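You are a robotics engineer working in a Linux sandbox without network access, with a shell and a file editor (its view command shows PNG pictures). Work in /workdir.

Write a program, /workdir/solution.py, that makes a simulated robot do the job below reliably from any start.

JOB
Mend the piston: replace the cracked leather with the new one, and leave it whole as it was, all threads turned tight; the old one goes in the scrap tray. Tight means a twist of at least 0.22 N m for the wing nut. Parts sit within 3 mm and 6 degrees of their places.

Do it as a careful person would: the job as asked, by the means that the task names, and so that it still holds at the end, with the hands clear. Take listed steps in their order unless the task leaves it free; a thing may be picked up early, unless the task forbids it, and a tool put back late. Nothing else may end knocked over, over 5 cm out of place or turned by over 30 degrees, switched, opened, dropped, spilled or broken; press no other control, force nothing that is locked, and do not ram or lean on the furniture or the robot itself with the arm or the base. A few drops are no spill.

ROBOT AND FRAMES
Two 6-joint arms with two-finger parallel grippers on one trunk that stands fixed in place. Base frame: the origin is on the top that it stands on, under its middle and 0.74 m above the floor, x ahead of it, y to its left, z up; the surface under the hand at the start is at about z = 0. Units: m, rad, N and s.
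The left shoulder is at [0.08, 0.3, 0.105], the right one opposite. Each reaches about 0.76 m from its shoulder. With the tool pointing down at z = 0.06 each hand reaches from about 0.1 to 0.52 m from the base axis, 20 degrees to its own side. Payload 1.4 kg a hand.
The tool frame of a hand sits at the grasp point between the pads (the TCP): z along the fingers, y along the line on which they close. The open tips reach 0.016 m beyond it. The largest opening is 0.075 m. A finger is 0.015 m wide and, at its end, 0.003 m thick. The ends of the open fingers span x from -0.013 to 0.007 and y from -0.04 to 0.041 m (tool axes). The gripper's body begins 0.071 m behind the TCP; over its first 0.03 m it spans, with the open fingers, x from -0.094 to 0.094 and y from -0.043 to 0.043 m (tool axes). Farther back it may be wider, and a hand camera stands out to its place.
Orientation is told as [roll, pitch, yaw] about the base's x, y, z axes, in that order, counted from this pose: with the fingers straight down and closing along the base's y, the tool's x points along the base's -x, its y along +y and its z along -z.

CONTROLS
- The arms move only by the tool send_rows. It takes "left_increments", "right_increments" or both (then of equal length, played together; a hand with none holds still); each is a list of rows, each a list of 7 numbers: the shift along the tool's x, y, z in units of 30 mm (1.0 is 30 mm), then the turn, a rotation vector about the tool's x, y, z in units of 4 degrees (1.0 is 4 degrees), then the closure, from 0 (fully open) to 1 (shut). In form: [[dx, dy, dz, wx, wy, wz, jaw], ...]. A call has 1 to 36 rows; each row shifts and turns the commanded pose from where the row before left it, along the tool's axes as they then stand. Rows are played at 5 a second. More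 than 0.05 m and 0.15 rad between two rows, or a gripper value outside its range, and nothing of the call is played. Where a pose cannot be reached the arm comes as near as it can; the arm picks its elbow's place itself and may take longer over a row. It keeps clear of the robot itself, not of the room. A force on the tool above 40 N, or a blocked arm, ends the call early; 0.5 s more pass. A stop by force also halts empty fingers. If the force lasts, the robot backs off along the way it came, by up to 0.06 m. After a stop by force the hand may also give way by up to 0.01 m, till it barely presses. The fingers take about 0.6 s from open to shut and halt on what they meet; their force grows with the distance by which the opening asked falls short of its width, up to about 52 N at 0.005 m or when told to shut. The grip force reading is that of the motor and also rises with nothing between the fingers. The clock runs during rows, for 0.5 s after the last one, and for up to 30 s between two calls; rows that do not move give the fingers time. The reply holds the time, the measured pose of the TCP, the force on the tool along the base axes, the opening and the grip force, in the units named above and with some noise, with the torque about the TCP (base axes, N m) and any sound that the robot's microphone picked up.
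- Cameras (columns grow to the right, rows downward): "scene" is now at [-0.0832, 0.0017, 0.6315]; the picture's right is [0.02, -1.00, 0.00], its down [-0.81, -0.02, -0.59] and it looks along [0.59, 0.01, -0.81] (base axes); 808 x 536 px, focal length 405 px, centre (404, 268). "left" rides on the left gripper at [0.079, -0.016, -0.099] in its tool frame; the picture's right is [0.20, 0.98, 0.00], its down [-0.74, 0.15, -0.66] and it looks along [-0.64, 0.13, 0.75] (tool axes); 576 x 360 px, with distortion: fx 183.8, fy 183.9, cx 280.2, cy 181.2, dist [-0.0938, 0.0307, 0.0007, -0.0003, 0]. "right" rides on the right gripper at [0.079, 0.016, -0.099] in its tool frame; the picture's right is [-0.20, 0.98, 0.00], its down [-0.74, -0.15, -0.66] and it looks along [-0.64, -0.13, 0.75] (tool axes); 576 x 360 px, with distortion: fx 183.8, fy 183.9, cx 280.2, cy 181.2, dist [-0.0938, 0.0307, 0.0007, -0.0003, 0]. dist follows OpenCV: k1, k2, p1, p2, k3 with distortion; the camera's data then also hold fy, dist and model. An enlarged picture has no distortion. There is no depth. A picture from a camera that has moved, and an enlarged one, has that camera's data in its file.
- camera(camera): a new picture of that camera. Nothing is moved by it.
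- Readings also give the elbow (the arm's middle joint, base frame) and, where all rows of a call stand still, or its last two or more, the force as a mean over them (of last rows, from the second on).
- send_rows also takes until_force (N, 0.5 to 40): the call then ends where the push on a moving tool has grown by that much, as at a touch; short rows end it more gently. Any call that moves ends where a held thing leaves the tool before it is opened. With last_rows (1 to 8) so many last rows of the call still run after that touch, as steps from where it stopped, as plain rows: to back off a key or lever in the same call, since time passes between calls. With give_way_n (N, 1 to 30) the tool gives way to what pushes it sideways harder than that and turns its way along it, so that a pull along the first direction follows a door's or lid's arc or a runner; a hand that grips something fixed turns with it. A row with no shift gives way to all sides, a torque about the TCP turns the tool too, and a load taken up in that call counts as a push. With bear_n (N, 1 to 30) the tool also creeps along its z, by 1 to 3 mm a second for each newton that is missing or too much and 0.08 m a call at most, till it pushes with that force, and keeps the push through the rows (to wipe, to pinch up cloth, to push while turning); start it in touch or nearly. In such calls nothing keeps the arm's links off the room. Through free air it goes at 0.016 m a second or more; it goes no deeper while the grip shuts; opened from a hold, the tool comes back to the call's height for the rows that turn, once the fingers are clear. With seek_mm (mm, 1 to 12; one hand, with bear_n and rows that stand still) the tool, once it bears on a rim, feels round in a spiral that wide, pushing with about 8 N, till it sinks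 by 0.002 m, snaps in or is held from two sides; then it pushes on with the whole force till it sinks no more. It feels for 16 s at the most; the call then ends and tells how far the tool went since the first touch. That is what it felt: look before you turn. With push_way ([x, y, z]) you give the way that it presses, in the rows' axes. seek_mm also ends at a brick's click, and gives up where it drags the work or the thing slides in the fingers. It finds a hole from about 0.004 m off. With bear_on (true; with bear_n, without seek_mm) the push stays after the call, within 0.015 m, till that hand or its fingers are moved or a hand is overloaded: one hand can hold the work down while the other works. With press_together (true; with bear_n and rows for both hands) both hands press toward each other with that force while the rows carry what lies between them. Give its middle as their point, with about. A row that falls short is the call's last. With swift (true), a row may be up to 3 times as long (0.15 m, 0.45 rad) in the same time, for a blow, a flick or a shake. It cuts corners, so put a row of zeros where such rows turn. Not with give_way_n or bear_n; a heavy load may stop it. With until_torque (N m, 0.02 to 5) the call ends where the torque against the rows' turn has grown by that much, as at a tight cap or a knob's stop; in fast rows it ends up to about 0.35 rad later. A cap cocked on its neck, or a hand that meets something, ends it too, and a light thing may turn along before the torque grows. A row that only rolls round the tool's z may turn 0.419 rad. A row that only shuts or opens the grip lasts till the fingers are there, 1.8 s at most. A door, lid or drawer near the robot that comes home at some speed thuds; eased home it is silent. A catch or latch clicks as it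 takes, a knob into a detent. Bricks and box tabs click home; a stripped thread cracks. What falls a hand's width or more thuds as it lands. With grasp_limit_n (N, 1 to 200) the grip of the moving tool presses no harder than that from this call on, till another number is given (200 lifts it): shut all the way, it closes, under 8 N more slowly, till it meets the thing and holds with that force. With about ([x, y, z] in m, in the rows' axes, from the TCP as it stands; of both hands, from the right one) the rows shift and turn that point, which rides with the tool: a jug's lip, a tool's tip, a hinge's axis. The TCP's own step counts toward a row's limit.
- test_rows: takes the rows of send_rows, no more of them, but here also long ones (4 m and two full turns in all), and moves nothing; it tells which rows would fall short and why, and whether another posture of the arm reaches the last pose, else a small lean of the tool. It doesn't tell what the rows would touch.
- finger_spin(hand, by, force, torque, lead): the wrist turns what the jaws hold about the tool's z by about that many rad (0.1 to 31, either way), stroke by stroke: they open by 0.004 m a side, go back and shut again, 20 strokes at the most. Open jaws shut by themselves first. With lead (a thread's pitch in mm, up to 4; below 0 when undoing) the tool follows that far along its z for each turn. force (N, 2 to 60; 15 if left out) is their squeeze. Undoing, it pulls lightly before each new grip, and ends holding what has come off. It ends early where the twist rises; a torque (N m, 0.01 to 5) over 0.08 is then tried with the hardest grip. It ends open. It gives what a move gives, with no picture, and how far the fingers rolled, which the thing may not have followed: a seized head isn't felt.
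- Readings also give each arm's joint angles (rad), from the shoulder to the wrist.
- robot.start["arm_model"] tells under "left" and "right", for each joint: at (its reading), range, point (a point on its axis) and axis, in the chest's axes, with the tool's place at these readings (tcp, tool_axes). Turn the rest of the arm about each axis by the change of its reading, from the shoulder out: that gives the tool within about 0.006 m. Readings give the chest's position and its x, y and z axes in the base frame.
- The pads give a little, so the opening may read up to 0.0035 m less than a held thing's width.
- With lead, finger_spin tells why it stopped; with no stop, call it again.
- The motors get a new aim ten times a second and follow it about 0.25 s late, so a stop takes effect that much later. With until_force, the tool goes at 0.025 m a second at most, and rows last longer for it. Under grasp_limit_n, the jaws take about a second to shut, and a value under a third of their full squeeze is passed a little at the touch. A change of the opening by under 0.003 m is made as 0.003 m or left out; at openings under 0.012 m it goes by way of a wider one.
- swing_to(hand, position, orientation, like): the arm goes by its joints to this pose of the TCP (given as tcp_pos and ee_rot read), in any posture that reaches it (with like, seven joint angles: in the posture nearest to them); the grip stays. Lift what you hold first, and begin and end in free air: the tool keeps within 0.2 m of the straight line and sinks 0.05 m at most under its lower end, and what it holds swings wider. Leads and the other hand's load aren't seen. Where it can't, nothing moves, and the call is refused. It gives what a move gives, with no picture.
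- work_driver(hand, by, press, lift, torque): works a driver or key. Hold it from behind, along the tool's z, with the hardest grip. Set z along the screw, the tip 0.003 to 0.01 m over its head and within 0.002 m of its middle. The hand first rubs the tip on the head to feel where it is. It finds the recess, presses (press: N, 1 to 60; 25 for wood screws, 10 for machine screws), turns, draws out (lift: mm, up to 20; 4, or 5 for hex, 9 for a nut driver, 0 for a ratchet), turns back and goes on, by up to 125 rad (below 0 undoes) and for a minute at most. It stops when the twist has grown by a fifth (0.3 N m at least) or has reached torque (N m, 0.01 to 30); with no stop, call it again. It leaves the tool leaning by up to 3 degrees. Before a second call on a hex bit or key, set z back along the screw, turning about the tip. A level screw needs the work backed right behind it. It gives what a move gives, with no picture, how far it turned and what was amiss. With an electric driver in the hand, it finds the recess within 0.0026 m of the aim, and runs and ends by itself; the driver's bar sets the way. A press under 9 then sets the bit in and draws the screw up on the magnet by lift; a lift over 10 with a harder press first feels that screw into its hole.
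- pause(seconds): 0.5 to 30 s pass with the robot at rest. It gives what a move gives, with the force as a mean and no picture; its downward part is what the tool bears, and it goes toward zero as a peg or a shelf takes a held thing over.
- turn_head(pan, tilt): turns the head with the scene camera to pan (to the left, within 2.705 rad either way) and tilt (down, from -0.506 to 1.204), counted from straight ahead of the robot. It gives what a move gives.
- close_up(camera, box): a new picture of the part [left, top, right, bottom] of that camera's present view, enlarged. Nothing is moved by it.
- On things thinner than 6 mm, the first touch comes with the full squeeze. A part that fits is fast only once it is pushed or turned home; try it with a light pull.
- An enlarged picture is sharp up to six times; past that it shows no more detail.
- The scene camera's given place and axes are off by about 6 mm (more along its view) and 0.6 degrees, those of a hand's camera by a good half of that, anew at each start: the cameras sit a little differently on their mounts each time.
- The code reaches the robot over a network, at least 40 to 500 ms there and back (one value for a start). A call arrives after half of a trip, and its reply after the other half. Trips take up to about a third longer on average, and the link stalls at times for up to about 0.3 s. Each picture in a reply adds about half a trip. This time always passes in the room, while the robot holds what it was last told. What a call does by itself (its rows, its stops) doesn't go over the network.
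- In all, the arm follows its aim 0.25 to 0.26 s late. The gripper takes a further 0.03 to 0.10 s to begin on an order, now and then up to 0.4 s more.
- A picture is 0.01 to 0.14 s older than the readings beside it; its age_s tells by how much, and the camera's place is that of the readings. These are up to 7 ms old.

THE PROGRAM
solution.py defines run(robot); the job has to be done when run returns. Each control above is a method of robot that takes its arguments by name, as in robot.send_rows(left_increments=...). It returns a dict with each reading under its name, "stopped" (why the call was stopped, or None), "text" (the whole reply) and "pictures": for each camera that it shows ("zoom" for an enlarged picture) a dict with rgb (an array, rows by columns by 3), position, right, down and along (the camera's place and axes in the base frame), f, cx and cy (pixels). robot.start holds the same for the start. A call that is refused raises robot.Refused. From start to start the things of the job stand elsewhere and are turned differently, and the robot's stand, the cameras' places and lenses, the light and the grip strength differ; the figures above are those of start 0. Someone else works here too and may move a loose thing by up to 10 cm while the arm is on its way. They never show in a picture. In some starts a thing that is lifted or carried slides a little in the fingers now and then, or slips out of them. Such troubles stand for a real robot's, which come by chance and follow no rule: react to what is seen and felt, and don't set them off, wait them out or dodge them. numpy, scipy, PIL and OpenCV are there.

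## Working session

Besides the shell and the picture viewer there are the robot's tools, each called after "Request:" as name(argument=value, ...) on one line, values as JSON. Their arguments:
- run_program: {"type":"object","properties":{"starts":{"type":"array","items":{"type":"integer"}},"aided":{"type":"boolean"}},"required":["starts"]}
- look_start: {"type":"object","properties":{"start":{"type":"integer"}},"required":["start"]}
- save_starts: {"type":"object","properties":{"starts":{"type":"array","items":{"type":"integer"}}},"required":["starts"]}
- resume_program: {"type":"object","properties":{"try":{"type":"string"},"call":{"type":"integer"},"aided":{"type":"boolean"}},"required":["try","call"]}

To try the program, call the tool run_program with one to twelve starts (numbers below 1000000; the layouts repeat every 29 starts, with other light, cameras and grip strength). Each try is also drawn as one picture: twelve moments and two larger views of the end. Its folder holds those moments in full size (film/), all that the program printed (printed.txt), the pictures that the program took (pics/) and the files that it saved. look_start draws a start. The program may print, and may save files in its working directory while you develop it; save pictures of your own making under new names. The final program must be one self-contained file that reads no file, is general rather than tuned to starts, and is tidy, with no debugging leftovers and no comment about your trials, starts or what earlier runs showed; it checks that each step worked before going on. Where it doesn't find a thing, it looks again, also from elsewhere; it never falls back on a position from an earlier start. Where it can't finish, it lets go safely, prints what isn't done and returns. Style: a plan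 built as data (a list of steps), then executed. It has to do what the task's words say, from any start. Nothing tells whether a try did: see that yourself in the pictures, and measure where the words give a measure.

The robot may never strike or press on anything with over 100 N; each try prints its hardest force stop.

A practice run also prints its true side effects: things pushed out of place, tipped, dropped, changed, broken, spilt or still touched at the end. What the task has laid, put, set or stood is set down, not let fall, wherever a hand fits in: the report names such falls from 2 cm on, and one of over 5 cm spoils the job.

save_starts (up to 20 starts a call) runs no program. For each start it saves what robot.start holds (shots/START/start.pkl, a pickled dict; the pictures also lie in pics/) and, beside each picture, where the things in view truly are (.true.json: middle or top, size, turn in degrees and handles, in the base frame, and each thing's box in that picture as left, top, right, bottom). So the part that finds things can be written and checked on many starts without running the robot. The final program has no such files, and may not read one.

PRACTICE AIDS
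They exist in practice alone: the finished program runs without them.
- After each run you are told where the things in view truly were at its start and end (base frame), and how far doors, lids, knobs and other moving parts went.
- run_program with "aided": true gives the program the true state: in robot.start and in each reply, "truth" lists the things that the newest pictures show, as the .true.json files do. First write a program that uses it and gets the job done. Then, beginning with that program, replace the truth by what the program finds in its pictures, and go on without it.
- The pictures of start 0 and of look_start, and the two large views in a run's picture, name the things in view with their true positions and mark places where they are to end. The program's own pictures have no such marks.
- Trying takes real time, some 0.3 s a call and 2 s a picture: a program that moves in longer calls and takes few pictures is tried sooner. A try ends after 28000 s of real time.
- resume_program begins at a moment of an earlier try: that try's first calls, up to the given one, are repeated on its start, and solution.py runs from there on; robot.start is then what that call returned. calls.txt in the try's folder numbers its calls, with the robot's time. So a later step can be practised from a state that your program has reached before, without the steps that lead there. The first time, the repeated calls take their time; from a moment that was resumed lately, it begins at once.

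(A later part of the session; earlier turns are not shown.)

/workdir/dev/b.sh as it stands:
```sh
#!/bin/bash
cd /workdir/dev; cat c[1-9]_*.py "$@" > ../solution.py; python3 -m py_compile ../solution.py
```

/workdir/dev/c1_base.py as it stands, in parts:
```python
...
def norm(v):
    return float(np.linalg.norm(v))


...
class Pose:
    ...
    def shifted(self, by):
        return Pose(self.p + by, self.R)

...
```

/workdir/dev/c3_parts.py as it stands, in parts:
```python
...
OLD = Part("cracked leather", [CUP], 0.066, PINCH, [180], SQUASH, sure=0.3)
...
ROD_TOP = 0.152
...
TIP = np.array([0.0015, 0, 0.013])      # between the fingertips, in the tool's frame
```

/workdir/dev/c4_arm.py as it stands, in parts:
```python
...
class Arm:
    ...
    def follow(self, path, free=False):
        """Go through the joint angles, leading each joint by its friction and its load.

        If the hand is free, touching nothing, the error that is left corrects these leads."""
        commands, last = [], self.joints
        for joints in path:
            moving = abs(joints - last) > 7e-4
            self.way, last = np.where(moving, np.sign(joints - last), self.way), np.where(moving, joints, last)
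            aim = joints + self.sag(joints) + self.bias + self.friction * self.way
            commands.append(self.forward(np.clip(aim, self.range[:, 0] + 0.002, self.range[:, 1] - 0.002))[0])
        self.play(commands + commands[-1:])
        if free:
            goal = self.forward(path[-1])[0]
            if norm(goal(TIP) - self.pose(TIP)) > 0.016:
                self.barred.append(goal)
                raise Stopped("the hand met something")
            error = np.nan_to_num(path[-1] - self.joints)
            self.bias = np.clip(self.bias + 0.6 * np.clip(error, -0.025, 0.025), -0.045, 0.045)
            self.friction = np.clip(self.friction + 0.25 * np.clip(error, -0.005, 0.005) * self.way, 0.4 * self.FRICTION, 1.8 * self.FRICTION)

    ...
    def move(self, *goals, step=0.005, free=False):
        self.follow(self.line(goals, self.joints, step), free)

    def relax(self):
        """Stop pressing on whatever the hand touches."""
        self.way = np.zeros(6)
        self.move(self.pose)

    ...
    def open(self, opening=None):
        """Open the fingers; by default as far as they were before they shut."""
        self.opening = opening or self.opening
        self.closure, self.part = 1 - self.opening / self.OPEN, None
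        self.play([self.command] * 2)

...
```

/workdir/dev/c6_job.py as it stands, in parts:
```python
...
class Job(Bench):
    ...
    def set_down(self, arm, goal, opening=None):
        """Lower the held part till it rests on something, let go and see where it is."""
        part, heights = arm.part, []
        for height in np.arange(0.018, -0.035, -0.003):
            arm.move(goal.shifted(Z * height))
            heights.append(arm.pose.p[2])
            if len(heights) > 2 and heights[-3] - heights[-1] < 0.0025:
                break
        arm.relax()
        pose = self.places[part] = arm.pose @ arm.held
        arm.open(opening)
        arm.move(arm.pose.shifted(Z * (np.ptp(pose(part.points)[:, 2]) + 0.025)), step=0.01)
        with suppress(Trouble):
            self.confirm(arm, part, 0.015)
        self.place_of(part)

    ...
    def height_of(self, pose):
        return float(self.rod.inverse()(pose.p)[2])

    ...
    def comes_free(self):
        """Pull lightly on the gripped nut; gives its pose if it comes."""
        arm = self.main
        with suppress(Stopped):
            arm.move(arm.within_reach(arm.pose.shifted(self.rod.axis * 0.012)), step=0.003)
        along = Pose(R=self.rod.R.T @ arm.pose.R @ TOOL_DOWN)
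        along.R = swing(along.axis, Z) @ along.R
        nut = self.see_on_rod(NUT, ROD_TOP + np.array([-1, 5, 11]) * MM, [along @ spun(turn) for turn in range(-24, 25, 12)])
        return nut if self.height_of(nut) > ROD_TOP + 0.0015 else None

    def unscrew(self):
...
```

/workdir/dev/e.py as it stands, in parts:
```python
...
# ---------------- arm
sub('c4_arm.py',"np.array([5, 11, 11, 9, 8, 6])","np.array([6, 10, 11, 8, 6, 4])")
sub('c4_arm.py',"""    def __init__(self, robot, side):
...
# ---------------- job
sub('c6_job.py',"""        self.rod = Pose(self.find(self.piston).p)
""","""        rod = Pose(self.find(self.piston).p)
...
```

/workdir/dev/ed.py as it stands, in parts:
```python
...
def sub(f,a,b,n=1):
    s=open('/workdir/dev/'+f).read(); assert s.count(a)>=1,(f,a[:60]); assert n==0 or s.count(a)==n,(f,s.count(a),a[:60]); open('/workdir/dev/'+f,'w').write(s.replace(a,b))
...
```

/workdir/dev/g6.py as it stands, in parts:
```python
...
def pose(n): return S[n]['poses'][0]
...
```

```bash
cd /workdir/dev; cat c3_parts.py c5_bench.py
```

```text
# ---------------------------------------------------------------- the things

SURE = 0.45     # the share of a thing's edges that has to agree with a picture


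@dataclass(frozen=True)
class Grip:
    """How a part is held. Heights count from its foot, sideways offsets from its axis."""
    width: float                # the opening while it is held
    tips: float                 # height of the fingertips
    opening: float              # before and after
    force: float = 40
    give: float = 0.004         # how far the opening may be from the width
    aside: float = 0.0
    tilt: float = 20 * DEG
    turn: float = 0.0           # how far the hand is turned from the heading that suits the part
    shrink: float = 0.0         # how much smaller the squeezed part looks


def balls(points, radius):
    return np.c_[points, np.full(len(points), radius)]


def column(foot, radius, height):
    return balls(np.linspace(foot, foot + Z * height, int(height / radius) + 2), radius)


def clearance(a, b):
    return float((cdist(a[:, :3], b[:, :3]) - a[:, 3:] - b[:, 3]).min())


class Thing:
    """Something to look for and keep clear of; turns lists the ways it may stand, about the vertical."""

    def __init__(self, name, shape, turns=(0,), bulk=np.zeros((0, 4)), sure=SURE):
        self.name, self.shape, self.sure = name, shape, sure
        self.points = shape.fixed[::max(1, len(shape.fixed) // 120), :3] * MM
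        self.height = shape.fixed[:, 2].max() * MM
        self.bulk = np.vstack([balls(self.points, 0.001), bulk])
        self.stances, self.fallen = [spun(turn) for turn in turns], []

    def bulk_at(self, pose):
        return np.c_[pose(self.bulk[:, :3]), self.bulk[:, 3]]

    def base(self, pose):
        """The point under the thing's middle, as low as its lowest edge."""
        return np.r_[pose(Z * self.height / 2)[:2], pose(self.points)[:, 2].min()]

    def lift(self, pose):
        """How far the thing at this pose floats over the table."""
        return float(self.base(pose)[2] - self.points[:, 2].min())


class Part(Thing):
    """A turned part: its sections as (radius, height) in mm, and the height of its foot on the rod.

    It may fall over by any of the given angles; it is then taken with the second grip."""

    def __init__(self, name, profiles, seat, grip, falls=(), fallen_grip=None, weight=0.0, wing=None, sure=SURE):
        step = min(1.2, np.vstack(profiles)[:, 0].max() / 16)
        super().__init__(name, Shape(profiles, wing, step=step), range(0, 180, 12) if wing else (0,), sure=sure)
        self.profiles, self.seat, self.weight = profiles, seat, weight
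        self.grip, self.fallen_grip = grip, fallen_grip
        lying = [spun(turn) @ Pose(R=rotation(X * fall * DEG)) for fall in falls for turn in range(0, 360 if fall < 180 else 1, 20)]
        self.fallen = [pose.shifted(-self.base(pose)) for pose in lying]

    def flipped(self, pose):
        """The frame at the part's other end."""
        return pose @ Pose(Z * self.height, rotation(X * np.pi))

    def handle(self, pose):
        """The upright frame that a grip on the part counts from."""
        if upright(pose):
            return pose
        x, y, z = pose(Z * self.fallen_grip.tips)
        return Pose((x, y, max(z - 0.004, self.base(pose)[2] + 0.003) - self.fallen_grip.tips))


def upright(pose):
    return pose.axis[2] > 0.8


CUP = np.array([(5.5, 0), (25.3, 0), (27.5, 2.3), (28.5, 15), (25.5, 15), (24, 3.3), (5.5, 3.3)])
SPOOL = np.array([(5.5, 1), (6.5, 0), (21, 0), (22.5, 2), (22.5, 6), (15, 11), (15, 20.5), (24, 23), (24, 30), (5.5, 30)])
SQUASH = Grip(0.033, 0.005, 0.075, force=8, give=0.025, tilt=25 * DEG)       # across a leather
PULL = replace(SQUASH, width=0.052, tips=0.002, force=25, give=0.007)        # the same, while it clings to the seat
PINCH = Grip(0.0036, 0.007, 0.024, give=0.002, aside=0.0265, tilt=35 * DEG)  # on its wall
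RUBBER = Grip(0.0425, 0.0045, 0.068, force=9, give=0.003, shrink=0.023)
OLD = Part("cracked leather", [CUP], 0.066, PINCH, [180], SQUASH, sure=0.3)
NEW = Part("new leather", [CUP], 0.066, PINCH, [180], SQUASH)
SEAT = Part("valve seat", [SPOOL], 0.069, Grip(0.047, 0.019, 0.072, force=50),
            [86, 180], Grip(0.046, 0.0265, 0.072, force=50), weight=3.0)
PAIR = Part("valve seat in the cracked leather", [CUP, SPOOL + [0, 3]], 0.066, replace(SEAT.grip, tips=0.022),
            [104, 180], Grip(0.05, 0.0295, 0.075, force=50, give=0.008), weight=3.1)
DISC = Part("valve disc", [[(5.5, 0), (22, 0), (22, 9), (5.5, 9)]], 0.099, RUBBER, [90], RUBBER)
WEIGHT = Part("valve weight", [[(5.5, 0), (18.5, 0), (20.5, 2), (20.5, 8), (14, 14), (14, 21), (13, 22), (5.5, 22)]], 0.108,
              Grip(0.027, 0.014, 0.055), [117, 180], Grip(0.04, 0.005, 0.066, force=50), weight=1.3)
COLLAR = Part("collar", [[(5.5, 0), (9.8, 0), (10.5, 0.7), (10.5, 11.3), (9.8, 12), (5.5, 12)]], 0.130,
              Grip(0.020, 0.003, 0.048), [90], Grip(0.020, 0.006, 0.046))
NUT = Part("wing nut", [[(5.25, 0), (12, 0), (9.5, 13), (5.25, 13)]], 0.142, Grip(0.023, 0.002, 0.052),
           [101, 124], Grip(0.048, 0.016, 0.072, give=0.006), wing=[(11.3, 4), (24, 11.5), (25, 22), (18.5, 24), (9.5, 13)])

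ROD = [(0, 57.5), (24, 57.5), (24, 66), (5, 66), (5, 135), (5, 148.5), (4, 149), (4, 152), (0, 152)]
ROD_TOP = 0.152
PITCH = 0.0015
THREAD = np.linspace(NUT.seat, ROD_TOP, 3)      # heights that the nut may have on the rod
VISE = Thing("vise", Shape(lines=[[(33, 59.5, 8), (-33, 59.5, 8), (-33, -59.5, 8), (33, -59.5, 8), (33, 59.5, 8)]], step=3), range(0, 180, 6),
             np.vstack([balls([(x, y, 0.022) for x in (-0.007, 0.007) for y in (-0.014, 0, 0.014)], 0.02), column(Z * 0.04, 0.006, 0.11)]))


@lru_cache(None)
def piston_with(*parts):
    """The rod with these parts on it; only what is round is looked for."""
    profiles = [np.array(profile) + [0, part.seat / MM] for part in parts for profile in part.profiles]
    return Thing("piston", Shape([ROD] + profiles), bulk=np.vstack([VISE.bulk] + [column(Z * 0.157, 0.025, 0)] * (NUT in parts)), sure=0.35)


TRAY = Thing("scrap tray", Basin([(0, 0), (11.3, 1), (12, 23), (9.2, 23.7), (8, 4.5), (0, 4)], (58, 38), step=2.5), turns=range(0, 180, 9))
TRAY_PLAY = np.array([0.046, 0.026])    # how far from its middle a leather can lie in it
TRAY_FLOOR = 0.004
LEAFLET = Thing("leaflet", Shape(lines=[[(0, -210, 2), (0, 210, 2), (152, 210, 265), (152, -210, 265), (0, -210, 2)]], step=8),
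                turns=range(-32, 33, 4),
                bulk=balls([(0.008 + 0.152 * up, y, 0.265 * up) for up in np.linspace(0, 1, 16) for y in np.linspace(-0.2, 0.2, 21)], 0.012))
FINGERS = Thing("fingers", Shape(lines=[[(6.1, s * 45.4, -13), (7.4, s * 39.1, 12.3), (7.4, s * 37.5, 12.3), (-4.2, s * 37.7, 13.7),
                                         (-16, s * 37.5, -0.4)] for s in (-1, 1)], step=0.4))
TIP = np.array([0.0015, 0, 0.013])      # between the fingertips, in the tool's frame


# ---------------------------------------------------------------- the bench

def headings(middle, widest=120):
    """Headings about a middle one, the nearest first."""
    return [middle + turn * DEG for turn in sorted(range(-widest, widest + 1, 15), key=abs)]


def apart(a, b):
    return norm((a - b)[:2])


class Bench:
    """What stands where, how to find it, and how to get about between the things."""
    AMPLE, SCANT = 0.025, 0.008     # room around the hand

    def __init__(self, robot):
        self.places = {}    # poses of the things that are known to be on the table
        self.hints = {}     # where things were last
        self.arms = left, right = Arm(robot, "left", self.hints), Arm(robot, "right", self.hints)
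        left.other, right.other = right, left
        self.head = Camera(robot, "scene")
        self.stack = [PAIR, DISC, WEIGHT, COLLAR, NUT]
        self.rod = None

    @property
    def piston(self):
        return piston_with(*self.stack)

    def obstacles(self, ignore=None):
        """Balls that cover the head's mast, the arms' feet and all that stands on the table."""
        things = {**self.places, **({self.piston: self.rod} if self.rod else {})}
        feet = [balls(arm.base + np.outer(np.linspace(-0.09, 0.09, 9), Y), 0.06) for arm in self.arms]
        return np.vstack([column(np.zeros(3), 0.052, 0.6), *feet] + [thing.bulk_at(pose) for thing, pose in things.items() if thing is not ignore])

    def choose(self, arm, options, poses, gap, obstacles=None, floor=-0.06, least=SCANT):
        """The first option whose tool poses are well in reach and have ample room, else the best; and its room."""
        obstacles, best = self.obstacles() if obstacles is None else obstacles, (None, least)
        for option in options:
            room = self.AMPLE
            for pose in poses(option):
                joints = arm.solve(pose)
                barred = any(norm(pose.p - bar.p) < 0.05 and norm(pose.R - bar.R) < 0.15 for bar in arm.barred)
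                room = -1.0 if barred or arm.slack(joints) < 0.04 else min(room, 0.2 * arm.slack(joints))
                if room > best[1]:
                    room = min(room, arm.room(joints, gap, obstacles, floor))
                if room <= best[1]:
                    break
            else:
                best = option, room
                if room == self.AMPLE:
                    break
        return best

    def go(self, arm, goal):
        """Go to a pose through free air, no higher than it takes."""
        arm.resync()
        arm.aside, other = False, arm.other
        obstacles, best = np.vstack([self.obstacles(), *other.bulk(other.joints, other.gap)]), (-1.0, None)
        for out, straight, height in product((0.0, 0.06), (True, False), (0.0, 0.07, 0.11, 0.15, 0.19, 0.22, 0.25, 0.29)):
            try:
                path = arm.route(goal, height, out, straight)
            except Trouble:
                continue
            rooms = [arm.room(joints, arm.gap, obstacles) for joints in path]
            spare = min(rooms) - min(self.AMPLE, rooms[0], rooms[-1])
            if spare > -0.003:
                return arm.follow(path, free=True)
            if min(rooms) > max(best[0], self.SCANT):
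                best = min(rooms), path
        if best[1] is None:
            arm.barred.append(goal)
            raise Trouble("no free way for the arm")
        arm.follow(best[1], free=True)

    def retire(self, arm):
        """Take the hand aside, high over the table."""
        if not arm.aside:
            heading = arm.outward * 25 * DEG
            self.go(arm, Pose(arm.base + rotation(Z * heading) @ (0.21, 0, 0.16), hand_axes(heading, 15 * DEG)))
            arm.aside = True

    def travel(self, arm, goal):
        """Go to a pose, once the other hand has made way."""
        self.retire(arm.other)
        self.go(arm, goal)

    def see(self, arm, thing, guess, reach, stances=(Pose(),), rise=np.inf):
        """Take a close picture of the thing, and give its pose."""
        view = arm.zoom(guess(thing.points), reach + 0.05 * (thing is TRAY))
        view.covers = [(arm.part.shape, arm.pose @ arm.held)] if arm.part else []
        share, pose = locate(view, thing.shape, [guess @ stance for stance in stances], reach, reach, rise=rise)
        if share < thing.sure:
            raise Trouble(f"the {thing.name} is not where it was expected")
        return pose

    def look_out(self, arm, point, turn):
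        """Bring the hand camera to where it overlooks the table around a point; tells whether it could."""
        def poses(heading):
            return [Pose(point + rotation(Z * heading) @ (-0.09, 0, height), hand_axes(heading, 8 * DEG))]

        for height in (0.14, 0.19):
            heading, _ = self.choose(arm, headings(arm.bearing(point) + turn, 30), poses, arm.gap)
            if heading is not None:
                with suppress(Trouble):
                    self.travel(arm, poses(heading)[0])
                    return True
        return False

    def outlooks(self, hint):
        """Bring one camera after the other into place; yields it with the area that it is to search."""
        def from_hands(point, turn):
            for arm in sorted(self.arms, key=lambda each: (each.part is not None, apart(each.base, point))):
                if self.look_out(arm, point, turn):
                    yield arm, point, (0.12, 0.12), 0.04
                    return

        table = (0.28, 0.0), (0.21, 0.48), 0.06
        if hint is not None:
            yield from from_hands(hint * [1, 1, 0], 0)
        yield self.head, *table
        for arm in self.arms:
            self.retire(arm)
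        yield self.head, *table
        tiles = sorted(grid((0.32, 0), (0.2, 0.5), 0.2), key=lambda tile: 0 if hint is None else apart(tile, hint))
        for tile in tiles:
            yield self.head, tile, (0.12, 0.12), 0.06
        for turn in (0, 50 * DEG, -50 * DEG):
            for tile in tiles:
                yield from from_hands(tile, turn)

    def may_stand(self, thing, pose, view):
        """Whether a thing that seems to be there is on the table, and not another thing or a picture of one."""
        eye, foot = view.camera.p, grounded(view, pose, Pose()).p
        if LEAFLET in self.places and cdist(np.linspace(eye, foot, 100), self.places[LEAFLET](LEAFLET.bulk[:, :3])).min() < 0.017:
            return False
        if thing in (OLD, NEW) and (view.warmth(pose(thing.points * [0.8, 0.8, 1])) > 0.2) != (thing is NEW):
            return False
        if thing is TRAY and self.rod and apart(foot, self.rod.p) < 0.07:
            return False
        return abs(thing.lift(pose)) < 0.045 and all(apart(pose.p, other.p) > 0.025 for known, other in self.places.items() if known is not TRAY)

    def find(self, thing):
        """Search the table for a thing, and give its pose."""
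        for camera, middle, reach, spacing in self.outlooks(self.hints.get(thing)):
            view, fits = camera.zoom(grid(middle, reach, spacing), 0.03), []
            guesses = scan(view, thing.shape, thing.stances + thing.fallen, middle, reach, spacing)
            for guess in [guess for guess in guesses if self.may_stand(thing, guess, view)][:4]:
                close = camera.zoom(guess(thing.points), 0.012 + 0.05 * (thing is TRAY))
                share, pose = locate(close, thing.shape, [guess], 0.012, 0.02)
                if share > thing.sure + 0.12 and self.may_stand(thing, pose, view):
                    fits.append((share, pose))
            if fits:
                pose = max(fits, key=lambda fit: fit[0])[1]
                return grounded(view, pose, pose.shifted(-Z * thing.lift(pose))) if camera is self.head else pose
        raise Missing(f"the {thing.name} is nowhere to be seen")

    def place_of(self, thing):
        if thing not in self.places:
            self.places[thing] = self.find(thing)
        return self.places[thing]

    def confirm(self, arm, thing, reach, stances=(Pose(),)):
        """See a thing again where it was; if it has gone, it will be searched for."""
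        guess = self.places.pop(thing)
        self.hints[thing] = guess.p
        self.places[thing] = self.see(arm, thing, guess, reach, stances, rise=0.022)
        return self.places[thing]

    def free_spot(self, arm, taker):
        """The pose in which the arm sets down what it holds on a clear spot, where the taker can get it.

        A part that will not yet stand there needs room for another turn by the same arm."""
        part, obstacles = arm.part, self.obstacles()
        stands = upright(arm.resting(self.rod.p)[0] @ arm.held)
        grip = part.grip if stands else replace(part.fallen_grip, tilt=Arm.LEAN * DEG)
        taker = taker if stands or part is OLD else arm
        low = obstacles[obstacles[:, 2] < 0.08] * [1, 1, 0, 1]
        spots = sorted(grid((0.28, 0), (0.12, 0.5), 0.02), key=lambda spot: apart(spot, self.rod.p) + 0.7 * apart(spot, taker.base))
        for clear in (0.08, 0.06, 0.045):
            for spot in spots:
                if clearance(balls([spot], 0), low) > clear and all(0.2 < apart(spot, each.base) < 0.45 for each in (arm, taker)):
                    goal, room = self.choose(arm, arm.resting(spot), lambda pose: [pose], arm.opening, obstacles)
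                    if room > 0.25 * clear:
                        pose = goal @ arm.held
                        pose = Pose(spot, swing(pose.axis, Z) @ pose.R) if stands else pose
                        if self.best_grip(taker, part, pose, grip)[1] > 0.25 * clear:
                            return goal
        raise Trouble("no free spot on the table")

    def best_grip(self, arm, part, pose, grip, heading=None, least=SCANT):
        """The grip and heading for taking a part off the table, and the room that they leave.

        On a part that lies on its side, the grip's tilt counts as a lean toward the part's top end."""
        heading = arm.bearing(pose.p) if heading is None else heading
        along = np.cross(pose.R[:, 0], Z) if part is NUT else pose.axis
        along = along * (-1 if along[:2] @ pose.axis[:2] < 0 else 1)
        along = np.arctan2(along[1], along[0]) + grip.turn
        if abs(pose.axis[2]) < 0.8:
            ways = [(grip, along + np.pi), (replace(grip, tilt=-grip.tilt), along)]
        elif part is NUT:
            ways = [(grip, along + turn * DEG) for turn in (90, -90)]
        else:
            ways = [(replace(grip, aside=aside), way) for way in headings(heading) for aside in {grip.aside, -grip.aside}]
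        obstacles = self.obstacles(part)
        return self.choose(arm, sorted(ways, key=lambda way: abs(wrap(way[1] - heading))),
                           lambda way: [gripping(part.handle(pose).raised(lift), *way) for lift in (0, 0.03, 0.06)], grip.opening,
                           obstacles[obstacles[:, 2] + obstacles[:, 3] > part.base(pose)[2] + 0.005], least=least)
```

```bash
cd /workdir/dev; cat c2_vision.py; cat dbg2.py | head -60; cat ed.py
```

```text
# ---------------------------------------------------------------- seeing

class Shape:
    """Edge model, in mm: turned profiles (radius, height), a pair of flat wings, free lines."""
    CELL = 0.1
    WING = 2.0

    def __init__(self, profiles=(), wing=None, lines=(), step=1.2):
        self.profiles = [np.array(p, float) for p in profiles]
        self.round = wing is None and not lines
        self.step = step
        self.solid = self._raster(self.profiles)
        self.wing = None if wing is None else self._raster([np.array(wing, float)])
        lines = list(lines)
        if wing is not None:
            lines += [[(side * r, face * self.WING, z) for r, z in wing] for side in (-1, 1) for face in (-1, 1)]
        edges = [self._line(a, b) for line in lines for a, b in zip(line, line[1:])]
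        edges += [self._circle(r, z) for p in self.profiles for r, z in p if r > 0]
        self.fixed = np.vstack(edges)

    def _raster(self, polygons):
        cells = np.zeros((1800, 320), np.uint8)
        for polygon in polygons:
            cv2.fillPoly(cells, [np.round((polygon + [0, 1]) / self.CELL).astype(np.int32)], 1)
        return cv2.erode(cells, np.ones((5, 5), np.uint8)) > 0

    def _line(self, a, b):
        a, b = np.array(a, float), np.array(b, float)
        n = max(2, int(norm(b - a) / self.step))
        return np.c_[a + np.outer((np.arange(n) + 0.5) / n, b - a), np.tile(unit(b - a), (n, 1))]

    def _circle(self, r, z):
        t = np.linspace(0, 2 * np.pi, max(30, int(2 * np.pi * r / self.step)), endpoint=False)
        return np.c_[r * np.cos(t), r * np.sin(t), z + 0 * t, -np.sin(t), np.cos(t), 0 * t]

    def _outlines(self, eye):
        distance, bearing = np.hypot(*eye[:2]), np.arctan2(eye[1], eye[0])
        for profile in self.profiles:
            for (r0, z0), (r1, z1) in zip(profile, profile[1:]):
                if z1 - z0 > 1.5:
                    cosine = (r0 + (r1 - r0) / (z1 - z0) * (eye[2] - z0)) / max(distance, 1e-6)
                    if abs(cosine) < 1:
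                        for t in (bearing + np.arccos(cosine), bearing - np.arccos(cosine)):
                            yield self._line((r0 * np.cos(t), r0 * np.sin(t), z0), (r1 * np.cos(t), r1 * np.sin(t), z1))

    def _radius(self, x, y):
        return np.hypot(x, y)

    def _inside(self, cells, r, z):
        return cells[np.clip(((z + 1) / self.CELL).astype(int), 0, cells.shape[0] - 1),
                     np.clip((r / self.CELL).astype(int), 0, cells.shape[1] - 1)]

    def hides(self, points, eye):
        """Which of the points (m, own frame) lie behind this shape, as seen from eye."""
        reach = np.r_[np.arange(0.5, 8, 0.5), np.arange(8, 90, 1.5)]
        x, y, z = np.moveaxis(points[:, None] / MM + unit(eye - points)[:, None] * reach[:, None], 2, 0)
        hit = self._inside(self.solid, self._radius(x, y), z)
        if self.wing is not None:
            hit |= (abs(y) < self.WING - 0.2) & self._inside(self.wing, abs(x), z)
        return hit.any(1)

    def edges(self, eye):
        """Points (m) and directions of the edges that show from eye."""
        edges = np.vstack([self.fixed, *self._outlines(eye / MM)])
        edges = edges[~self.hides(edges[:, :3] * MM, eye)]
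        return edges[:, :3] * MM, edges[:, 3:]


class Basin(Shape):
    """A profile that runs round a rectangle instead of an axis; core is half its length and width."""

    def __init__(self, profile, core, step):
        self.core = np.array(core)
        super().__init__([profile], step=step)
        self.round = False

    def _circle(self, r, z):
        corners = [(*(self.core * signs + r * np.array([np.cos(t), np.sin(t)])), z)
                   for k, signs in enumerate([(1, 1), (-1, 1), (-1, -1), (1, -1)]) for t in np.linspace(k, k + 1, 4) * np.pi / 2]
        return np.vstack([self._line(a, b) for a, b in zip(corners, corners[1:] + corners[:1])])

    def _outlines(self, eye):
        return []

    def _radius(self, x, y):
        return np.hypot(np.maximum(abs(x) - self.core[0], 0), np.maximum(abs(y) - self.core[1], 0))


class View:
    """A picture with its camera; the camera's z looks along, x is right and y is down."""

    def __init__(self, picture, shift=0.0):
        axes = np.array([picture["right"], picture["down"], picture["along"]], float).T
        self.camera = Pose(np.array(picture["position"]) + shift, Rotation.from_matrix(axes).as_matrix())
        self.f, self.centre = picture["f"], np.array([picture["cx"], picture["cy"]]) - 0.5
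        self.dist = picture.get("dist", (0, 0))
        self.rgb = np.asarray(picture["rgb"])
        self.size = np.array(self.rgb.shape[1::-1])
        self.image = cv2.GaussianBlur(self.rgb.astype(np.float32), (0, 0), 0.8)
        self.covers = []
        self._directions = None

    def project(self, points):
        v = self.camera.inverse()(points)
        flat = v[..., :2] / np.maximum(v[..., 2:], 1e-3)
        r2 = np.minimum((flat ** 2).sum(-1, keepdims=True), 6)
        return self.centre + self.f * flat * (1 + self.dist[0] * r2 + self.dist[1] * r2 ** 2)

    def shows(self, pixels, margin=4):
        return ((pixels > margin) & (pixels < self.size - 1 - margin)).all(-1)

    def sample(self, pixels):
        pixels = pixels.astype(np.float32)
        return cv2.remap(self.image, pixels[..., 0], pixels[..., 1], cv2.INTER_LINEAR, borderMode=cv2.BORDER_REPLICATE)

    def warmth(self, points):
        """How much redder the picture is at these points than on the whole."""
        here, whole = [np.median(colours.reshape(-1, 3), 0) + 4 for colours in (self.sample(self.project(points)[None]), self.image[::8, ::8])]
        return float(np.log(here[0] / here[2] * whole[2] / whole[0]))

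    def directions(self):
        """Per pixel, the direction of the edge there as a doubled angle, weighted by its clearness."""
        if self._directions is None:
            image = cv2.GaussianBlur(np.sqrt(self.image + 4), (0, 0), 0.7)
            gx, gy = cv2.Sobel(image, cv2.CV_32F, 1, 0) / 8, cv2.Sobel(image, cv2.CV_32F, 0, 1) / 8
            xx, yy, xy = (gx * gx).sum(2), (gy * gy).sum(2), (gx * gy).sum(2)
            total = xx + yy + 0.12 ** 2
            self._directions = cv2.GaussianBlur(np.dstack([(xx - yy) / total, 2 * xy / total]), (0, 0), 1.5)
        return self._directions

    def outline(self, shape, pose):
        """The shape's edges that show here: their points in space, pixels and pixel normals."""
        points, tangents = shape.edges(pose.inverse()(self.camera.p))
        points, tangents = pose(points), tangents @ pose.R.T
        pixels = self.project(points)
        keep = self.shows(pixels)
        for cover, at in self.covers:
            keep &= ~cover.hides(at.inverse()(points), at.inverse()(self.camera.p))
        points, pixels = points[keep], pixels[keep]
        along = unit(self.project(points + tangents[keep] * 1e-4) - pixels)
        return points, pixels, np.c_[-along[:, 1], along[:, 0]]

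    def match(self, pixels, normals, reach):
        """How far along each normal the nearest edge of the picture lies, and how clear it is."""
        steps = np.arange(-np.ceil(2 * reach) - 1, np.ceil(2 * reach) + 1.1, 0.5)
        line = pixels[:, None] + normals[:, None] * steps[:, None]
        across = np.c_[normals[:, 1], -normals[:, 0]][:, None]
        colours = sum(self.sample(line + across * k) for k in (-2, 0, 2)) / 3
        slope = np.linalg.norm(colours[:, 2:] - colours[:, :-2], axis=2)
        a, b, c = slope[:, :-2], slope[:, 1:-1], slope[:, 2:]
        strength = np.where((b >= c) & (b > a), b, 0) / (2 * np.sqrt(colours[:, 2:-2].mean(2) + 4))
        best = (strength / (strength + 0.3) * np.exp(-0.5 * (steps[2:-2] / reach) ** 2)).argmax(1)
        pick = np.arange(len(best)), best
        fine = np.clip(0.5 * (a - c)[pick] / np.minimum((a - 2 * b + c)[pick], -1e-6), -0.5, 0.5)
        return steps[2:-2][best] + 0.5 * fine, np.clip((strength[pick] - 0.08) / 0.2, 0, 1)


def search(view, shape, guesses, reach, depths=(0,)):
    """Slide each guess over the picture by up to reach; gives (score, pose), best first."""
    field, found = view.directions(), []
    for guess in guesses:
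        points, _, normals = view.outline(shape, guess)
        if len(points) < max(20, len(shape.fixed) / 10):
            continue
        sight = points.mean(0) - view.camera.p
        doubled = np.c_[normals[:, 0] ** 2 - normals[:, 1] ** 2, 2 * normals[:, 0] * normals[:, 1]]
        for depth in depths:
            back = unit(sight) * depth
            scale = (sight + back) @ view.camera.axis / view.f
            span = int(min(reach / scale, 300)) + 1
            pixels = np.round(view.project(points + back)).astype(int)
            low, high = pixels.min(0), pixels.max(0) + 1
            template = np.zeros((*(high - low)[::-1], 2), np.float32)
            np.add.at(template, tuple((pixels - low).T[::-1]), doubled)
            move = np.array([[1, 0, span - low[0]], [0, 1, span - low[1]]], np.float32)
            window = cv2.warpAffine(field, move, tuple(int(v) for v in high - low + 2 * span), flags=cv2.INTER_NEAREST)
            _, score, _, where = cv2.minMaxLoc(cv2.matchTemplate(window, template, cv2.TM_CCORR))
            slide = view.camera.R[:, :2] @ (np.array(where) - span) * scale
            found.append((score / len(points), guess.shifted(back + slide)))
    return sorted(found, key=lambda entry: -entry[0])


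def refine(views, shape, pose, tilt=10 * DEG, reaches=(5, 3, 2, 1.5, 1.2)):
    """Fit the shape's edges to those of the pictures; gives the share that agrees, and the pose.

    tilt tells how far the axis is expected to differ from that of the given pose."""
    first, share = pose, 0.0
    for reach in reaches:
        outlines = [(view, *view.outline(shape, pose)) for view in views]
        outlines = [entry for entry in outlines if len(entry[1])]
        if sum(len(entry[1]) for entry in outlines) < 20:
            return 0.0, pose
        middle = np.vstack([entry[1] for entry in outlines]).mean(0)
        rows = []
        for view, points, pixels, normals in outlines:
            shift = np.stack([((view.project(points + e * 1e-5) - pixels) * normals).sum(1) for e in np.eye(3)], 1) / 1e-5
            rows.append(np.c_[shift, np.cross(points - middle, shift) @ pose.R, np.c_[view.match(pixels, normals, reach)]])
        rows = np.vstack(rows)
        jacobian, miss, clear = rows[:, :6], rows[:, 6], rows[:, 7]
        stiff = np.array([1e4, 1e4, 1e4, 10 / tilt ** 2, 10 / tilt ** 2, 1e12 if shape.round else 100])
        pull = stiff * np.r_[0, 0, 0, rotvec(pose.R.T @ first.R)[:2], 0]
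        change = np.zeros(6)
        for _ in range(5):
            weighted = jacobian.T * clear / (1 + ((miss - jacobian @ change) / (reach / 2)) ** 2)
            change = np.linalg.solve(weighted @ jacobian + np.diag(stiff), weighted @ miss + pull)
        pose = pose.turned(rotation(pose.R @ change[3:]), middle).shifted(change[:3])
        share = float((clear * (abs(miss - jacobian @ change) < 1)).mean())
    return share, pose


def distinct(found, count, least):
    """The first poses of a search that differ from one another."""
    kept = []
    for _, pose in found:
        if len(kept) < count and all(norm(pose.p - other.p) + 0.03 * norm(pose.R - other.R) > least for other in kept):
            kept.append(pose)
    return kept


def locate(view, shape, guesses, reach, depth, tilt=10 * DEG, rise=np.inf):
    """Find the shape within reach (across the view), depth (along it) and rise (upward) of one of the guesses."""
    def near(poses, across, along):
        found = search(view, shape, poses, across, np.linspace(-along, along, 2 * int(np.ceil(along / 0.005)) + 1))
        return [(score, pose) for score, pose in found if abs(pose.p[2] - guesses[0].p[2]) < rise]

    def best_of(found):
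        poses = [pose for _, pose in found[:2]] + distinct(found, 4, 0.004) + distinct(found, 4, 0.012)
        fits = [refine([view], shape, pose, tilt) for pose in dict.fromkeys(poses)]
        fits += [refine([view], shape, pose, tilt, (8, 6, 5, 4, 3, 2, 1.5, 1.2)) for pose in poses[:1]]
        return max(fits, key=lambda fit: fit[0], default=(0.0, guesses[0]))

    found = near(guesses, reach, depth)
    if reach > 0.015:
        found = near(distinct(found, 5, reach / 3), reach / 2, depth / 2)
    share, pose = best_of(found)
    if len(guesses) > 1 and not shape.round:
        pose = pose.turned(swing(pose.axis, max((guess.axis for guess in guesses), key=pose.axis.dot)), pose.p)
        return best_of(near([pose @ spun(turn) for turn in range(-9, 10, 2)], 0.003, 0.003))
    return share, pose


def grid(middle, reach, spacing):
    """Points on the table, as far from the middle as reach tells for x and y."""
    xs, ys = [np.linspace(m - r, m + r, int(np.ceil(2 * r / spacing - 1e-6)) + 1) for m, r in zip(middle, reach)]
    return np.array([(x, y, 0) for x in xs for y in ys])


def grounded(view, pose, stance):
    """The pose, moved along the line of sight till it has the stance on the table."""
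    eye = view.camera.p
    return Pose(eye + (pose.p - eye) * (eye[2] - stance.p[2]) / (eye[2] - pose.p[2]), stance.R)


def scan(view, shape, stances, middle, reach, spacing):
    """Where the shape may stand on the table around a point; gives poses, the likeliest first."""
    places = grid(middle, reach, spacing)
    places = places[view.shows(view.project(places))]
    rough = [(score, grounded(view, pose, stance)) for stance in stances
             for score, pose in search(view, shape, [stance.shifted(place) for place in places], 0.6 * spacing)]
    kept = distinct(sorted(rough, key=lambda entry: -entry[0]), 16, 0.012)
    fits = [refine([view], shape, pose, 4 * DEG) for _, pose in search(view, shape, kept, 0.008)[:8]]
    return [pose for share, pose in sorted(fits, key=lambda fit: -fit[0]) if share > 0.4]


class Camera:
    """One of the robot's cameras; shift tells how far it sits from where it is said to be."""

    def __init__(self, robot, name):
        self.robot, self.name = robot, name
        self.whole = View(robot.start["pictures"][name])
        self.shift = np.zeros(3)

    def zoom(self, points, margin):
        """An enlarged picture that holds these points, with a margin (m) around them."""
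        whole = self.whole
        pad = margin * whole.f / np.linalg.norm(points - whole.camera.p, axis=1).min()
        pixels = whole.project(points)
        low, high = np.clip([pixels.min(0) - pad, pixels.max(0) + pad], 0, whole.size)
        half = whole.size / 2 * np.clip(((high - low) / whole.size).max(), 1 / 6, 0.9)
        middle = np.clip((low + high) / 2, half, whole.size - half)
        box = [int(round(v)) for v in (*(middle - half), *(middle + half))]
        return View(self.robot.close_up(camera=self.name, box=box)["pictures"]["zoom"], self.shift)




# ======== development only
import builtins, pickle, time, traceback, functools
np.set_printoptions(precision=1,suppress=True,linewidth=200)
_log=open('log.txt','w'); SHOTS={}; _n=[0]; _t0=time.time(); _d=[0]; _last={}; _views=[]
def log(*a): builtins.print(' '*_d[0],*a,file=_log,flush=True)
def print(*a): builtins.print(*a); log('!!!',*a)
def fmt(v):
    if isinstance(v,Arm): return v.side
    if isinstance(v,Thing): return v.name
    if isinstance(v,Pose): return 'P%s'%(v.p*1e3).round().astype(int)
    if isinstance(v,np.ndarray): return str((v*1e3).round(1))
    if isinstance(v,float): return '%.4g'%v
    if isinstance(v,tuple): return '('+','.join(fmt(x) for x in v)+')'
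    if isinstance(v,(int,bool,type(None))): return str(v)
    return '.'
def trace(cls,names,ret=False):
    for name in names.split():
        def make(f,name):
            @functools.wraps(f)
            def g(self,*a,**k):
                log('>',name,*[fmt(x) for x in a],'t=%.0f/%.0f'%(_last.get('t',0),time.time()-_t0)); _d[0]+=1
                try: r=f(self,*a,**k)
                finally: _d[0]-=1
                if ret: log('<',name,fmt(r))
                return r
            return g
        setattr(cls,name,make(getattr(cls,name),name))
trace(Job,'survey draw_off pick_up set_down park rescue enter lift_off align touch_down fit surround_nut unscrew start_nut tighten strip scrap set_aside recover withdraw go')
trace(Job,'find grasp_nut comes_free free_spot meeting',True)
PLAN=[(w,getattr(Job,f.__name__),*a) for w,f,*a in PLAN]
_read=Arm.read
def read(self,reply):
    _read(self,reply); _last.update(reply); self.reply=reply
    extra=[l for l in reply['text'].split('\n') if not l.startswith(('t:','left_','right_','chest','head','left joints','right joints','stops so far'))]
    if extra and any(extra) and self.side=='left': log('   TEXT',*[e[:200] for e in extra])
Arm.read=read
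_follow=Arm.follow
def follow(self,path,free=False):
    _follow(self,path,free); g=self.forward(path[-1])[0]
    log('  mv',self.side[0],len(path),fmt(g),'err',(self.pose(TIP)-g(TIP))*1e3,'%.1f'%(norm(rotvec(g.R.T@self.pose.R))/DEG),'F',np.array(self.reply[self.side+'_contact_force']),'Tz %.2f'%self.torque[2],'gap %.1f'%(self.gap*1e3),'sl %.2f'%min(self.slack(j) for j in path[::3]),*(['B',(self.bias*1e3).round().astype(int),(self.friction*1e3).round().astype(int)] if free else []))
Arm.follow=follow
_shut=Arm.shut
def shut(self,grip):
    try: _shut(self,grip)
    finally: log('  shut gap %.1f'%(self.gap*1e3),self.reply[self.side+'_gripper_force'])
Arm.shut=shut
_zoom=Camera.zoom
def zoom(self,points,margin):
    v=_zoom(self,points,margin); v.name='%03d'%_n[0]; _n[0]+=1; v.fits=[]
    cv2.imwrite(v.name+'.jpg',v.rgb[...,::-1],[1,93])
    SHOTS[v.name]=dict(position=v.camera.p,right=v.camera.R[:,0],down=v.camera.R[:,1],along=v.camera.R[:,2],f=v.f,cx=v.centre[0]+.5,cy=v.centre[1]+.5,dist=list(v.dist),fits=[])
    return v
Camera.zoom=zoom
def shape_name(s):
    for t in (OLD,NEW,SEAT,PAIR,DISC,WEIGHT,COLLAR,NUT,TRAY,FINGERS,VISE):
        if s is t.shape or s is getattr(t,'gripped',0): return t.name.split()[-1] if t not in (OLD,NEW,PAIR) else {OLD:'old',NEW:'new',PAIR:'pair'}[t]
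    return 'rod%d'%len(s.profiles)
_locate=locate
import sys
def sub(f,a,b,n=1):
    s=open('/workdir/dev/'+f).read(); assert s.count(a)>=1,(f,a[:60]); assert n==0 or s.count(a)==n,(f,s.count(a),a[:60]); open('/workdir/dev/'+f,'w').write(s.replace(a,b))
def cut(f,a,b,new):
    s=open('/workdir/dev/'+f).read(); i=s.index(a); j=s.index(b,i+1) if b else len(s); open('/workdir/dev/'+f,'w').write(s[:i]+new+s[j:])
```

```bash
cd /workdir/dev; mkdir -p bak/i; cp c[1-9]_*.py bak/i/; ls ../runs | tail -14; cat lg.sh; for r in $(ls ../runs | grep ^047); do echo $r; ls ../runs/$r | grep -v jpg | tr '\n' ' '; break; done
```

```text
046_start171
046_start173
047_start174
047_start175
047_start176
047_start177
047_start178
047_start180
047_start182
047_start183
047_start186
047_start195
047_start197
047_start198
#!/bin/bash
# lg.sh run from to [exclude]
sed -n "/$2/,/$3/p" /workdir/runs/*$1/log.txt | cut -c1-200 | sed 's/^ *//;s/ B \[.*//;s/ sl .*//;s/ Tz [^ ]*//;s/  */ /g;s/\[ /[/g;s/While trying to //;s/ t=.*//' | grep -v "${4:-ZZZ}"
047_start174
calls.txt film film.png log.txt pics printed.txt shots.pkl solution.py 
```

```bash
cd /workdir/dev; for r in $(ls ../runs | grep ^047); do echo "== $r"; ./lg.sh $r "> scrap" "> fit" | grep -i "tray" | cut -c1-110 | tail -3; done
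```

```text
== 047_start174
see 077 tray 0.65 at [372.3 -88.7 6.7] d [24.2 -7.9 5.4] ax [-3.7 0.8]
see 078 tray 0.67 at [369.6 -89.6 4.9] d [-1.5 2.6 -1.6] ax [0.9 -2.1]
see 080 tray 0.72 at [374.2 -78.1 6.2] d [11.9 -3.7 0.7] ax [-0.4 0.2]
== 047_start175
see 069 tray 0.72 at [370.8 -91.8 4. ] d [7.1 7.8 3. ] ax [-2.2 -0.7]
see 070 tray 0.68 at [367.6 -93.6 3.9] d [-2.4 2.9 0. ] ax [0.2 -1.8]
see 072 tray 0.71 at [369.3 -83.4 4.9] d [10.3 -1.3 0.6] ax [-0.1 -0.1]
== 047_start176
see 069 tray 0.73 at [374.5 -91.5 7.7] d [14.3 -5.2 6.9] ax [-0.8 0.9]
see 070 tray 0.71 at [373.3 -90.4 7.8] d [0.9 1.3 0. ] ax [-0.1 3.1]
see 072 tray 0.70 at [376.3 -91.8 5.4] d [-1.4 -2.9 -2.5] ax [0.5 0.6]
== 047_start177
see 069 tray 0.64 at [295.9 -114.9 -1.7] d [-5.7 10.5 -3.4] ax [-1.5 -1.6]
see 070 tray 0.70 at [295.2 -111. -3.6] d [1.5 -3.7 -1.8] ax [0.4 0.1]
see 072 tray 0.71 at [284.4 -107.3 -3.1] d [11. -2.7 0.5] ax [0.1 0.1]
== 047_start178
see 068 tray 0.56 at [365.8 -95.5 0.2] d [9.7 5.6 -1.5] ax [-1.3 -0.6]
see 069 tray 0.60 at [368.2 -97. 0.5] d [-1.4 -2.5 0.2] ax [0.4 -1.8]
see 071 tray 0.65 at [365.6 -85.1 2.9] d [12.1 2.3 2.1] ax [-0.1 -2.5]
== 047_start180
see 069 tray 0.72 at [285.5 -80.6 7.4] d [12.5 -6.8 6.4] ax [-2.2 1.9]
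see 070 tray 0.72 at [283.7 -81.2 6.7] d [-0.9 1.7 -0.7] ax [-0.2 0.6]
see 072 tray 0.67 at [285. -72.5 8.5] d [8.8 -1. 1.6] ax [-0.7 1.2]
== 047_start182
see 067 tray 0.68 at [371.1 -95.1 1.9] d [16.6 11.7 0.5] ax [-1.6 -0.6]
see 068 tray 0.63 at [367.6 -95.3 3.2] d [-0.6 3.4 1.4] ax [0. -2.]
see 070 tray 0.72 at [369.7 -82.3 4. ] d [12.9 -2. 0.5] ax [-0.5 -0.6]
== 047_start183
see 069 tray 0.74 at [369.9 -87.9 8.3] d [13.1 -3.3 7.2] ax [-1.9 1.3]
see 070 tray 0.68 at [367.3 -89. 7. ] d [-1.4 2.5 -1.2] ax [-0.4 -0.5]
see 072 tray 0.67 at [368.4 -76.8 8.6] d [12.3 -1.1 1.3] ax [-0.2 0.2]
== 047_start186
see 070 tray 0.69 at [370.8 -97.6 4.3] d [-0.8 -1.8 2.9] ax [1. -0.2]
see 071 tray 0.67 at [370.7 -98.8 4.2] d [-1.2 -0.1 -0.1] ax [0.1 1. ]
see 073 tray 0.68 at [370.5 -100.1 4.9] d [-1.2 0.3 0.8] ax [-0.1 -0.1]
== 047_start195
see 066 tray 0.77 at [370.7 -100.7 2.9] d [-0.9 -17.6 2.1] ax [0.1 -0.7]
see 067 tray 0.69 at [373.2 -100.5 3.5] d [0.7 -2.5 0.7] ax [0.5 1.7]
see 069 tray 0.66 at [371.7 -100. 3.8] d [0.5 1.6 0.3] ax [-0.3 0.1]
== 047_start197
see 068 tray 0.71 at [374.3 -106.9 1.7] d [-10.5 -5.4 0.9] ax [3.3 -0.3]
see 069 tray 0.72 at [374.7 -106.8 2.1] d [0.1 -0.4 0.4] ax [-0.4 0.4]
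see 071 tray 0.70 at [368. -107.8 3.6] d [-1. 6.8 1.2] ax [0.8 1.8]
== 047_start198
see 074 tray 0.68 at [367. -96.9 0.5] d [5.1 0.4 -0.4] ax [-1.2 -2.1]
see 075 tray 0.64 at [367. -98.4 0.9] d [-1.4 -0.3 0.4] ax [-1.1 0.7]
see 077 tray 0.70 at [368.1 -90.4 1.5] d [8.1 -0.7 0.4] ax [0.4 0. ]
```

```bash
cd /workdir/dev; ./lg.sh 047_start182 "> scrap" "> fit" | cut -c1-130 | tail -34; ./lg.sh 047_start182 "> draw_off" "> scrap" | cut -c1-130 | head -14
```

```text
> scrap
> go left P[250 389 160]
mv l 9 P[250 389 160] err [-0.3 -4.7 3. ] 0.8 F [0.1 -0.6 -0.8] gap 71.7
> go right P[378 -112 106]
mv r 18 P[378 -112 106] err [-0. -1.1 1.7] 0.5 F [-1.2 -1.2 -1. ] gap 31.8
see 067 tray 0.68 at [371.1 -95.1 1.9] d [16.6 11.7 0.5] ax [-1.6 -0.6]
> go right P[368 -94 62]
mv r 5 P[368 -94 62] err [0.3 -2.1 0.5] 0.2 F [-0.2 0.4 1.2] gap 31.8
see 068 tray 0.63 at [367.6 -95.3 3.2] d [-0.6 3.4 1.4] ax [0. -2.]
> set_down right P[365 -94 22] 0.064
mv r 5 P[365 -94 40] err [-0.3 -0.8 -0.6] 0.4 F [0.4 -0.3 0.8] gap 31.8
mv r 1 P[365 -94 37] err [0.2 -0.5 -0.8] 0.6 F [-0.1 0.8 1.6] gap 31.8
mv r 1 P[365 -94 34] err [-0.1 -0.2 -0.8] 0.3 F [1.4 1.3 -0.7] gap 31.8
mv r 1 P[365 -94 31] err [0.1 0.1 -0.4] 0.3 F [-0.2 -0.3 0.7] gap 31.8
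mv r 1 P[365 -94 28] err [2.1 -1.4 -2. ] 0.2 F [-0.1 1.3 1.2] gap 31.8
mv r 1 P[365 -94 25] err [0.7 0.6 1. ] 0.1 F [0.3 0.1 0.1] gap 31.8
mv r 1 P[365 -94 22] err [0.3 0.4 1.2] 0.2 F [-0.4 -0.8 2. ] gap 31.8
mv r 1 P[365 -94 19] err [0.3 0.4 3.9] 0.2 F [-0.4 -0.6 5.7] gap 31.8
mv r 2 P[365 -94 16] err [0.4 0.3 6.7] 0.2 F [-0.6 -0.8 7.8] gap 31.7
mv r 1 P[365 -94 23] err [0.9 -1.5 0.4] 0.1 F [-1.3 0. 1.2] gap 31.8
mv r 5 P[367 -96 64] err [0.3 -0.3 -1.3] 0.3 F [0.1 0.7 -1.7] gap 63.8
see 069 old 0.57 at [373.3 -92.3 23.4] d [-4.6 3.8 -0. ] ax [1.4 1.9]
see 070 tray 0.72 at [369.7 -82.3 4. ] d [12.9 -2. 0.5] ax [-0.5 -0.6]
> fit new leather
> draw_off .
TEXT stopped in row 2 (right hand): the held thing left the tool; the commanded pose is now the measured one
shut gap 49.9 9.9
mv r 17 P[282 -74 216] err [-0.5 0.8 1.2] 0.7 F [1.6 0.7 -0.5] gap 31.8
mv r 1 P[282 -74 216] err [0.7 1. 0.1] 0.5 F [-1.7 -0.6 0. ] gap 31.8
see 064 pair 0.54 at [278. -41.9 226.5] d [0.1 -1.4 -1. ] ax [0.7 3. ]
see 064 pair 0.33 at [281.6 -44.2 225.4] d [-19.5 -0.4 5.1] ax [49.8 1.3]
see 064 seat 0.85 at [277.8 -38.7 226.3] d [-0.2 -1.3 -0.9] ax [0.9 3. ]
mv r 4 P[282 -109 215] err [-0.9 0.7 -0.1] 0.5 F [0.8 1.1 0.3] gap 31.8
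> set_aside valve seat
> park left left
> free_spot left left
< free_spot P[355 381 29]
> go right P[250 -389 160]
```

```bash
cd /workdir/dev; python3 - <<'E'
from ed import *
sub('c6_job.py','''        pose = self.places[part] = arm.pose @ arm.held
        arm.open(opening)
''','''        pose = self.places[part] = arm.pose @ arm.held
        if part is OLD:
            arm.move(arm.pose.shifted(Z * 0.004))   # else the opening fingers drag the tray along
        arm.open(opening)
''')
sub('c6_job.py','''        return nut if self.height_of(nut) > ROD_TOP + 0.0015 else None
''','''        if self.height_of(nut) > ROD_TOP + 0.0015:
            return nut
        with suppress(Stopped):
            arm.relax()
        return None
''')
sub('c4_arm.py','''            if norm(goal(TIP) - self.pose(TIP)) > 0.016:''','''            if norm(goal(TIP) - self.pose(TIP)) > (0.02 if self.part else 0.016):''')
E
./b.sh dbg2.py; timeout 550 python3 fake.py "range(0,4)" 2>&1 | tail -6
```

```text
0 OK t 1026 calls 511 pics 156 cpu 12 (0.023, 'piston') ([280, -40, 180], 0, 0) 0 1
1 OK t 1031 calls 517 pics 156 cpu 12 (0.016, 'leaflet') ([280, -40, 180], 0, 0) 0 1
2 OK t 1014 calls 506 pics 156 cpu 14 (0.023, 'piston') ([280, -40, 180], 0, 0) 0 1
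3 OK t 1009 calls 504 pics 156 cpu 14 (0.021, 'piston') ([280, -40, 180], 0, 0) 0 1
```

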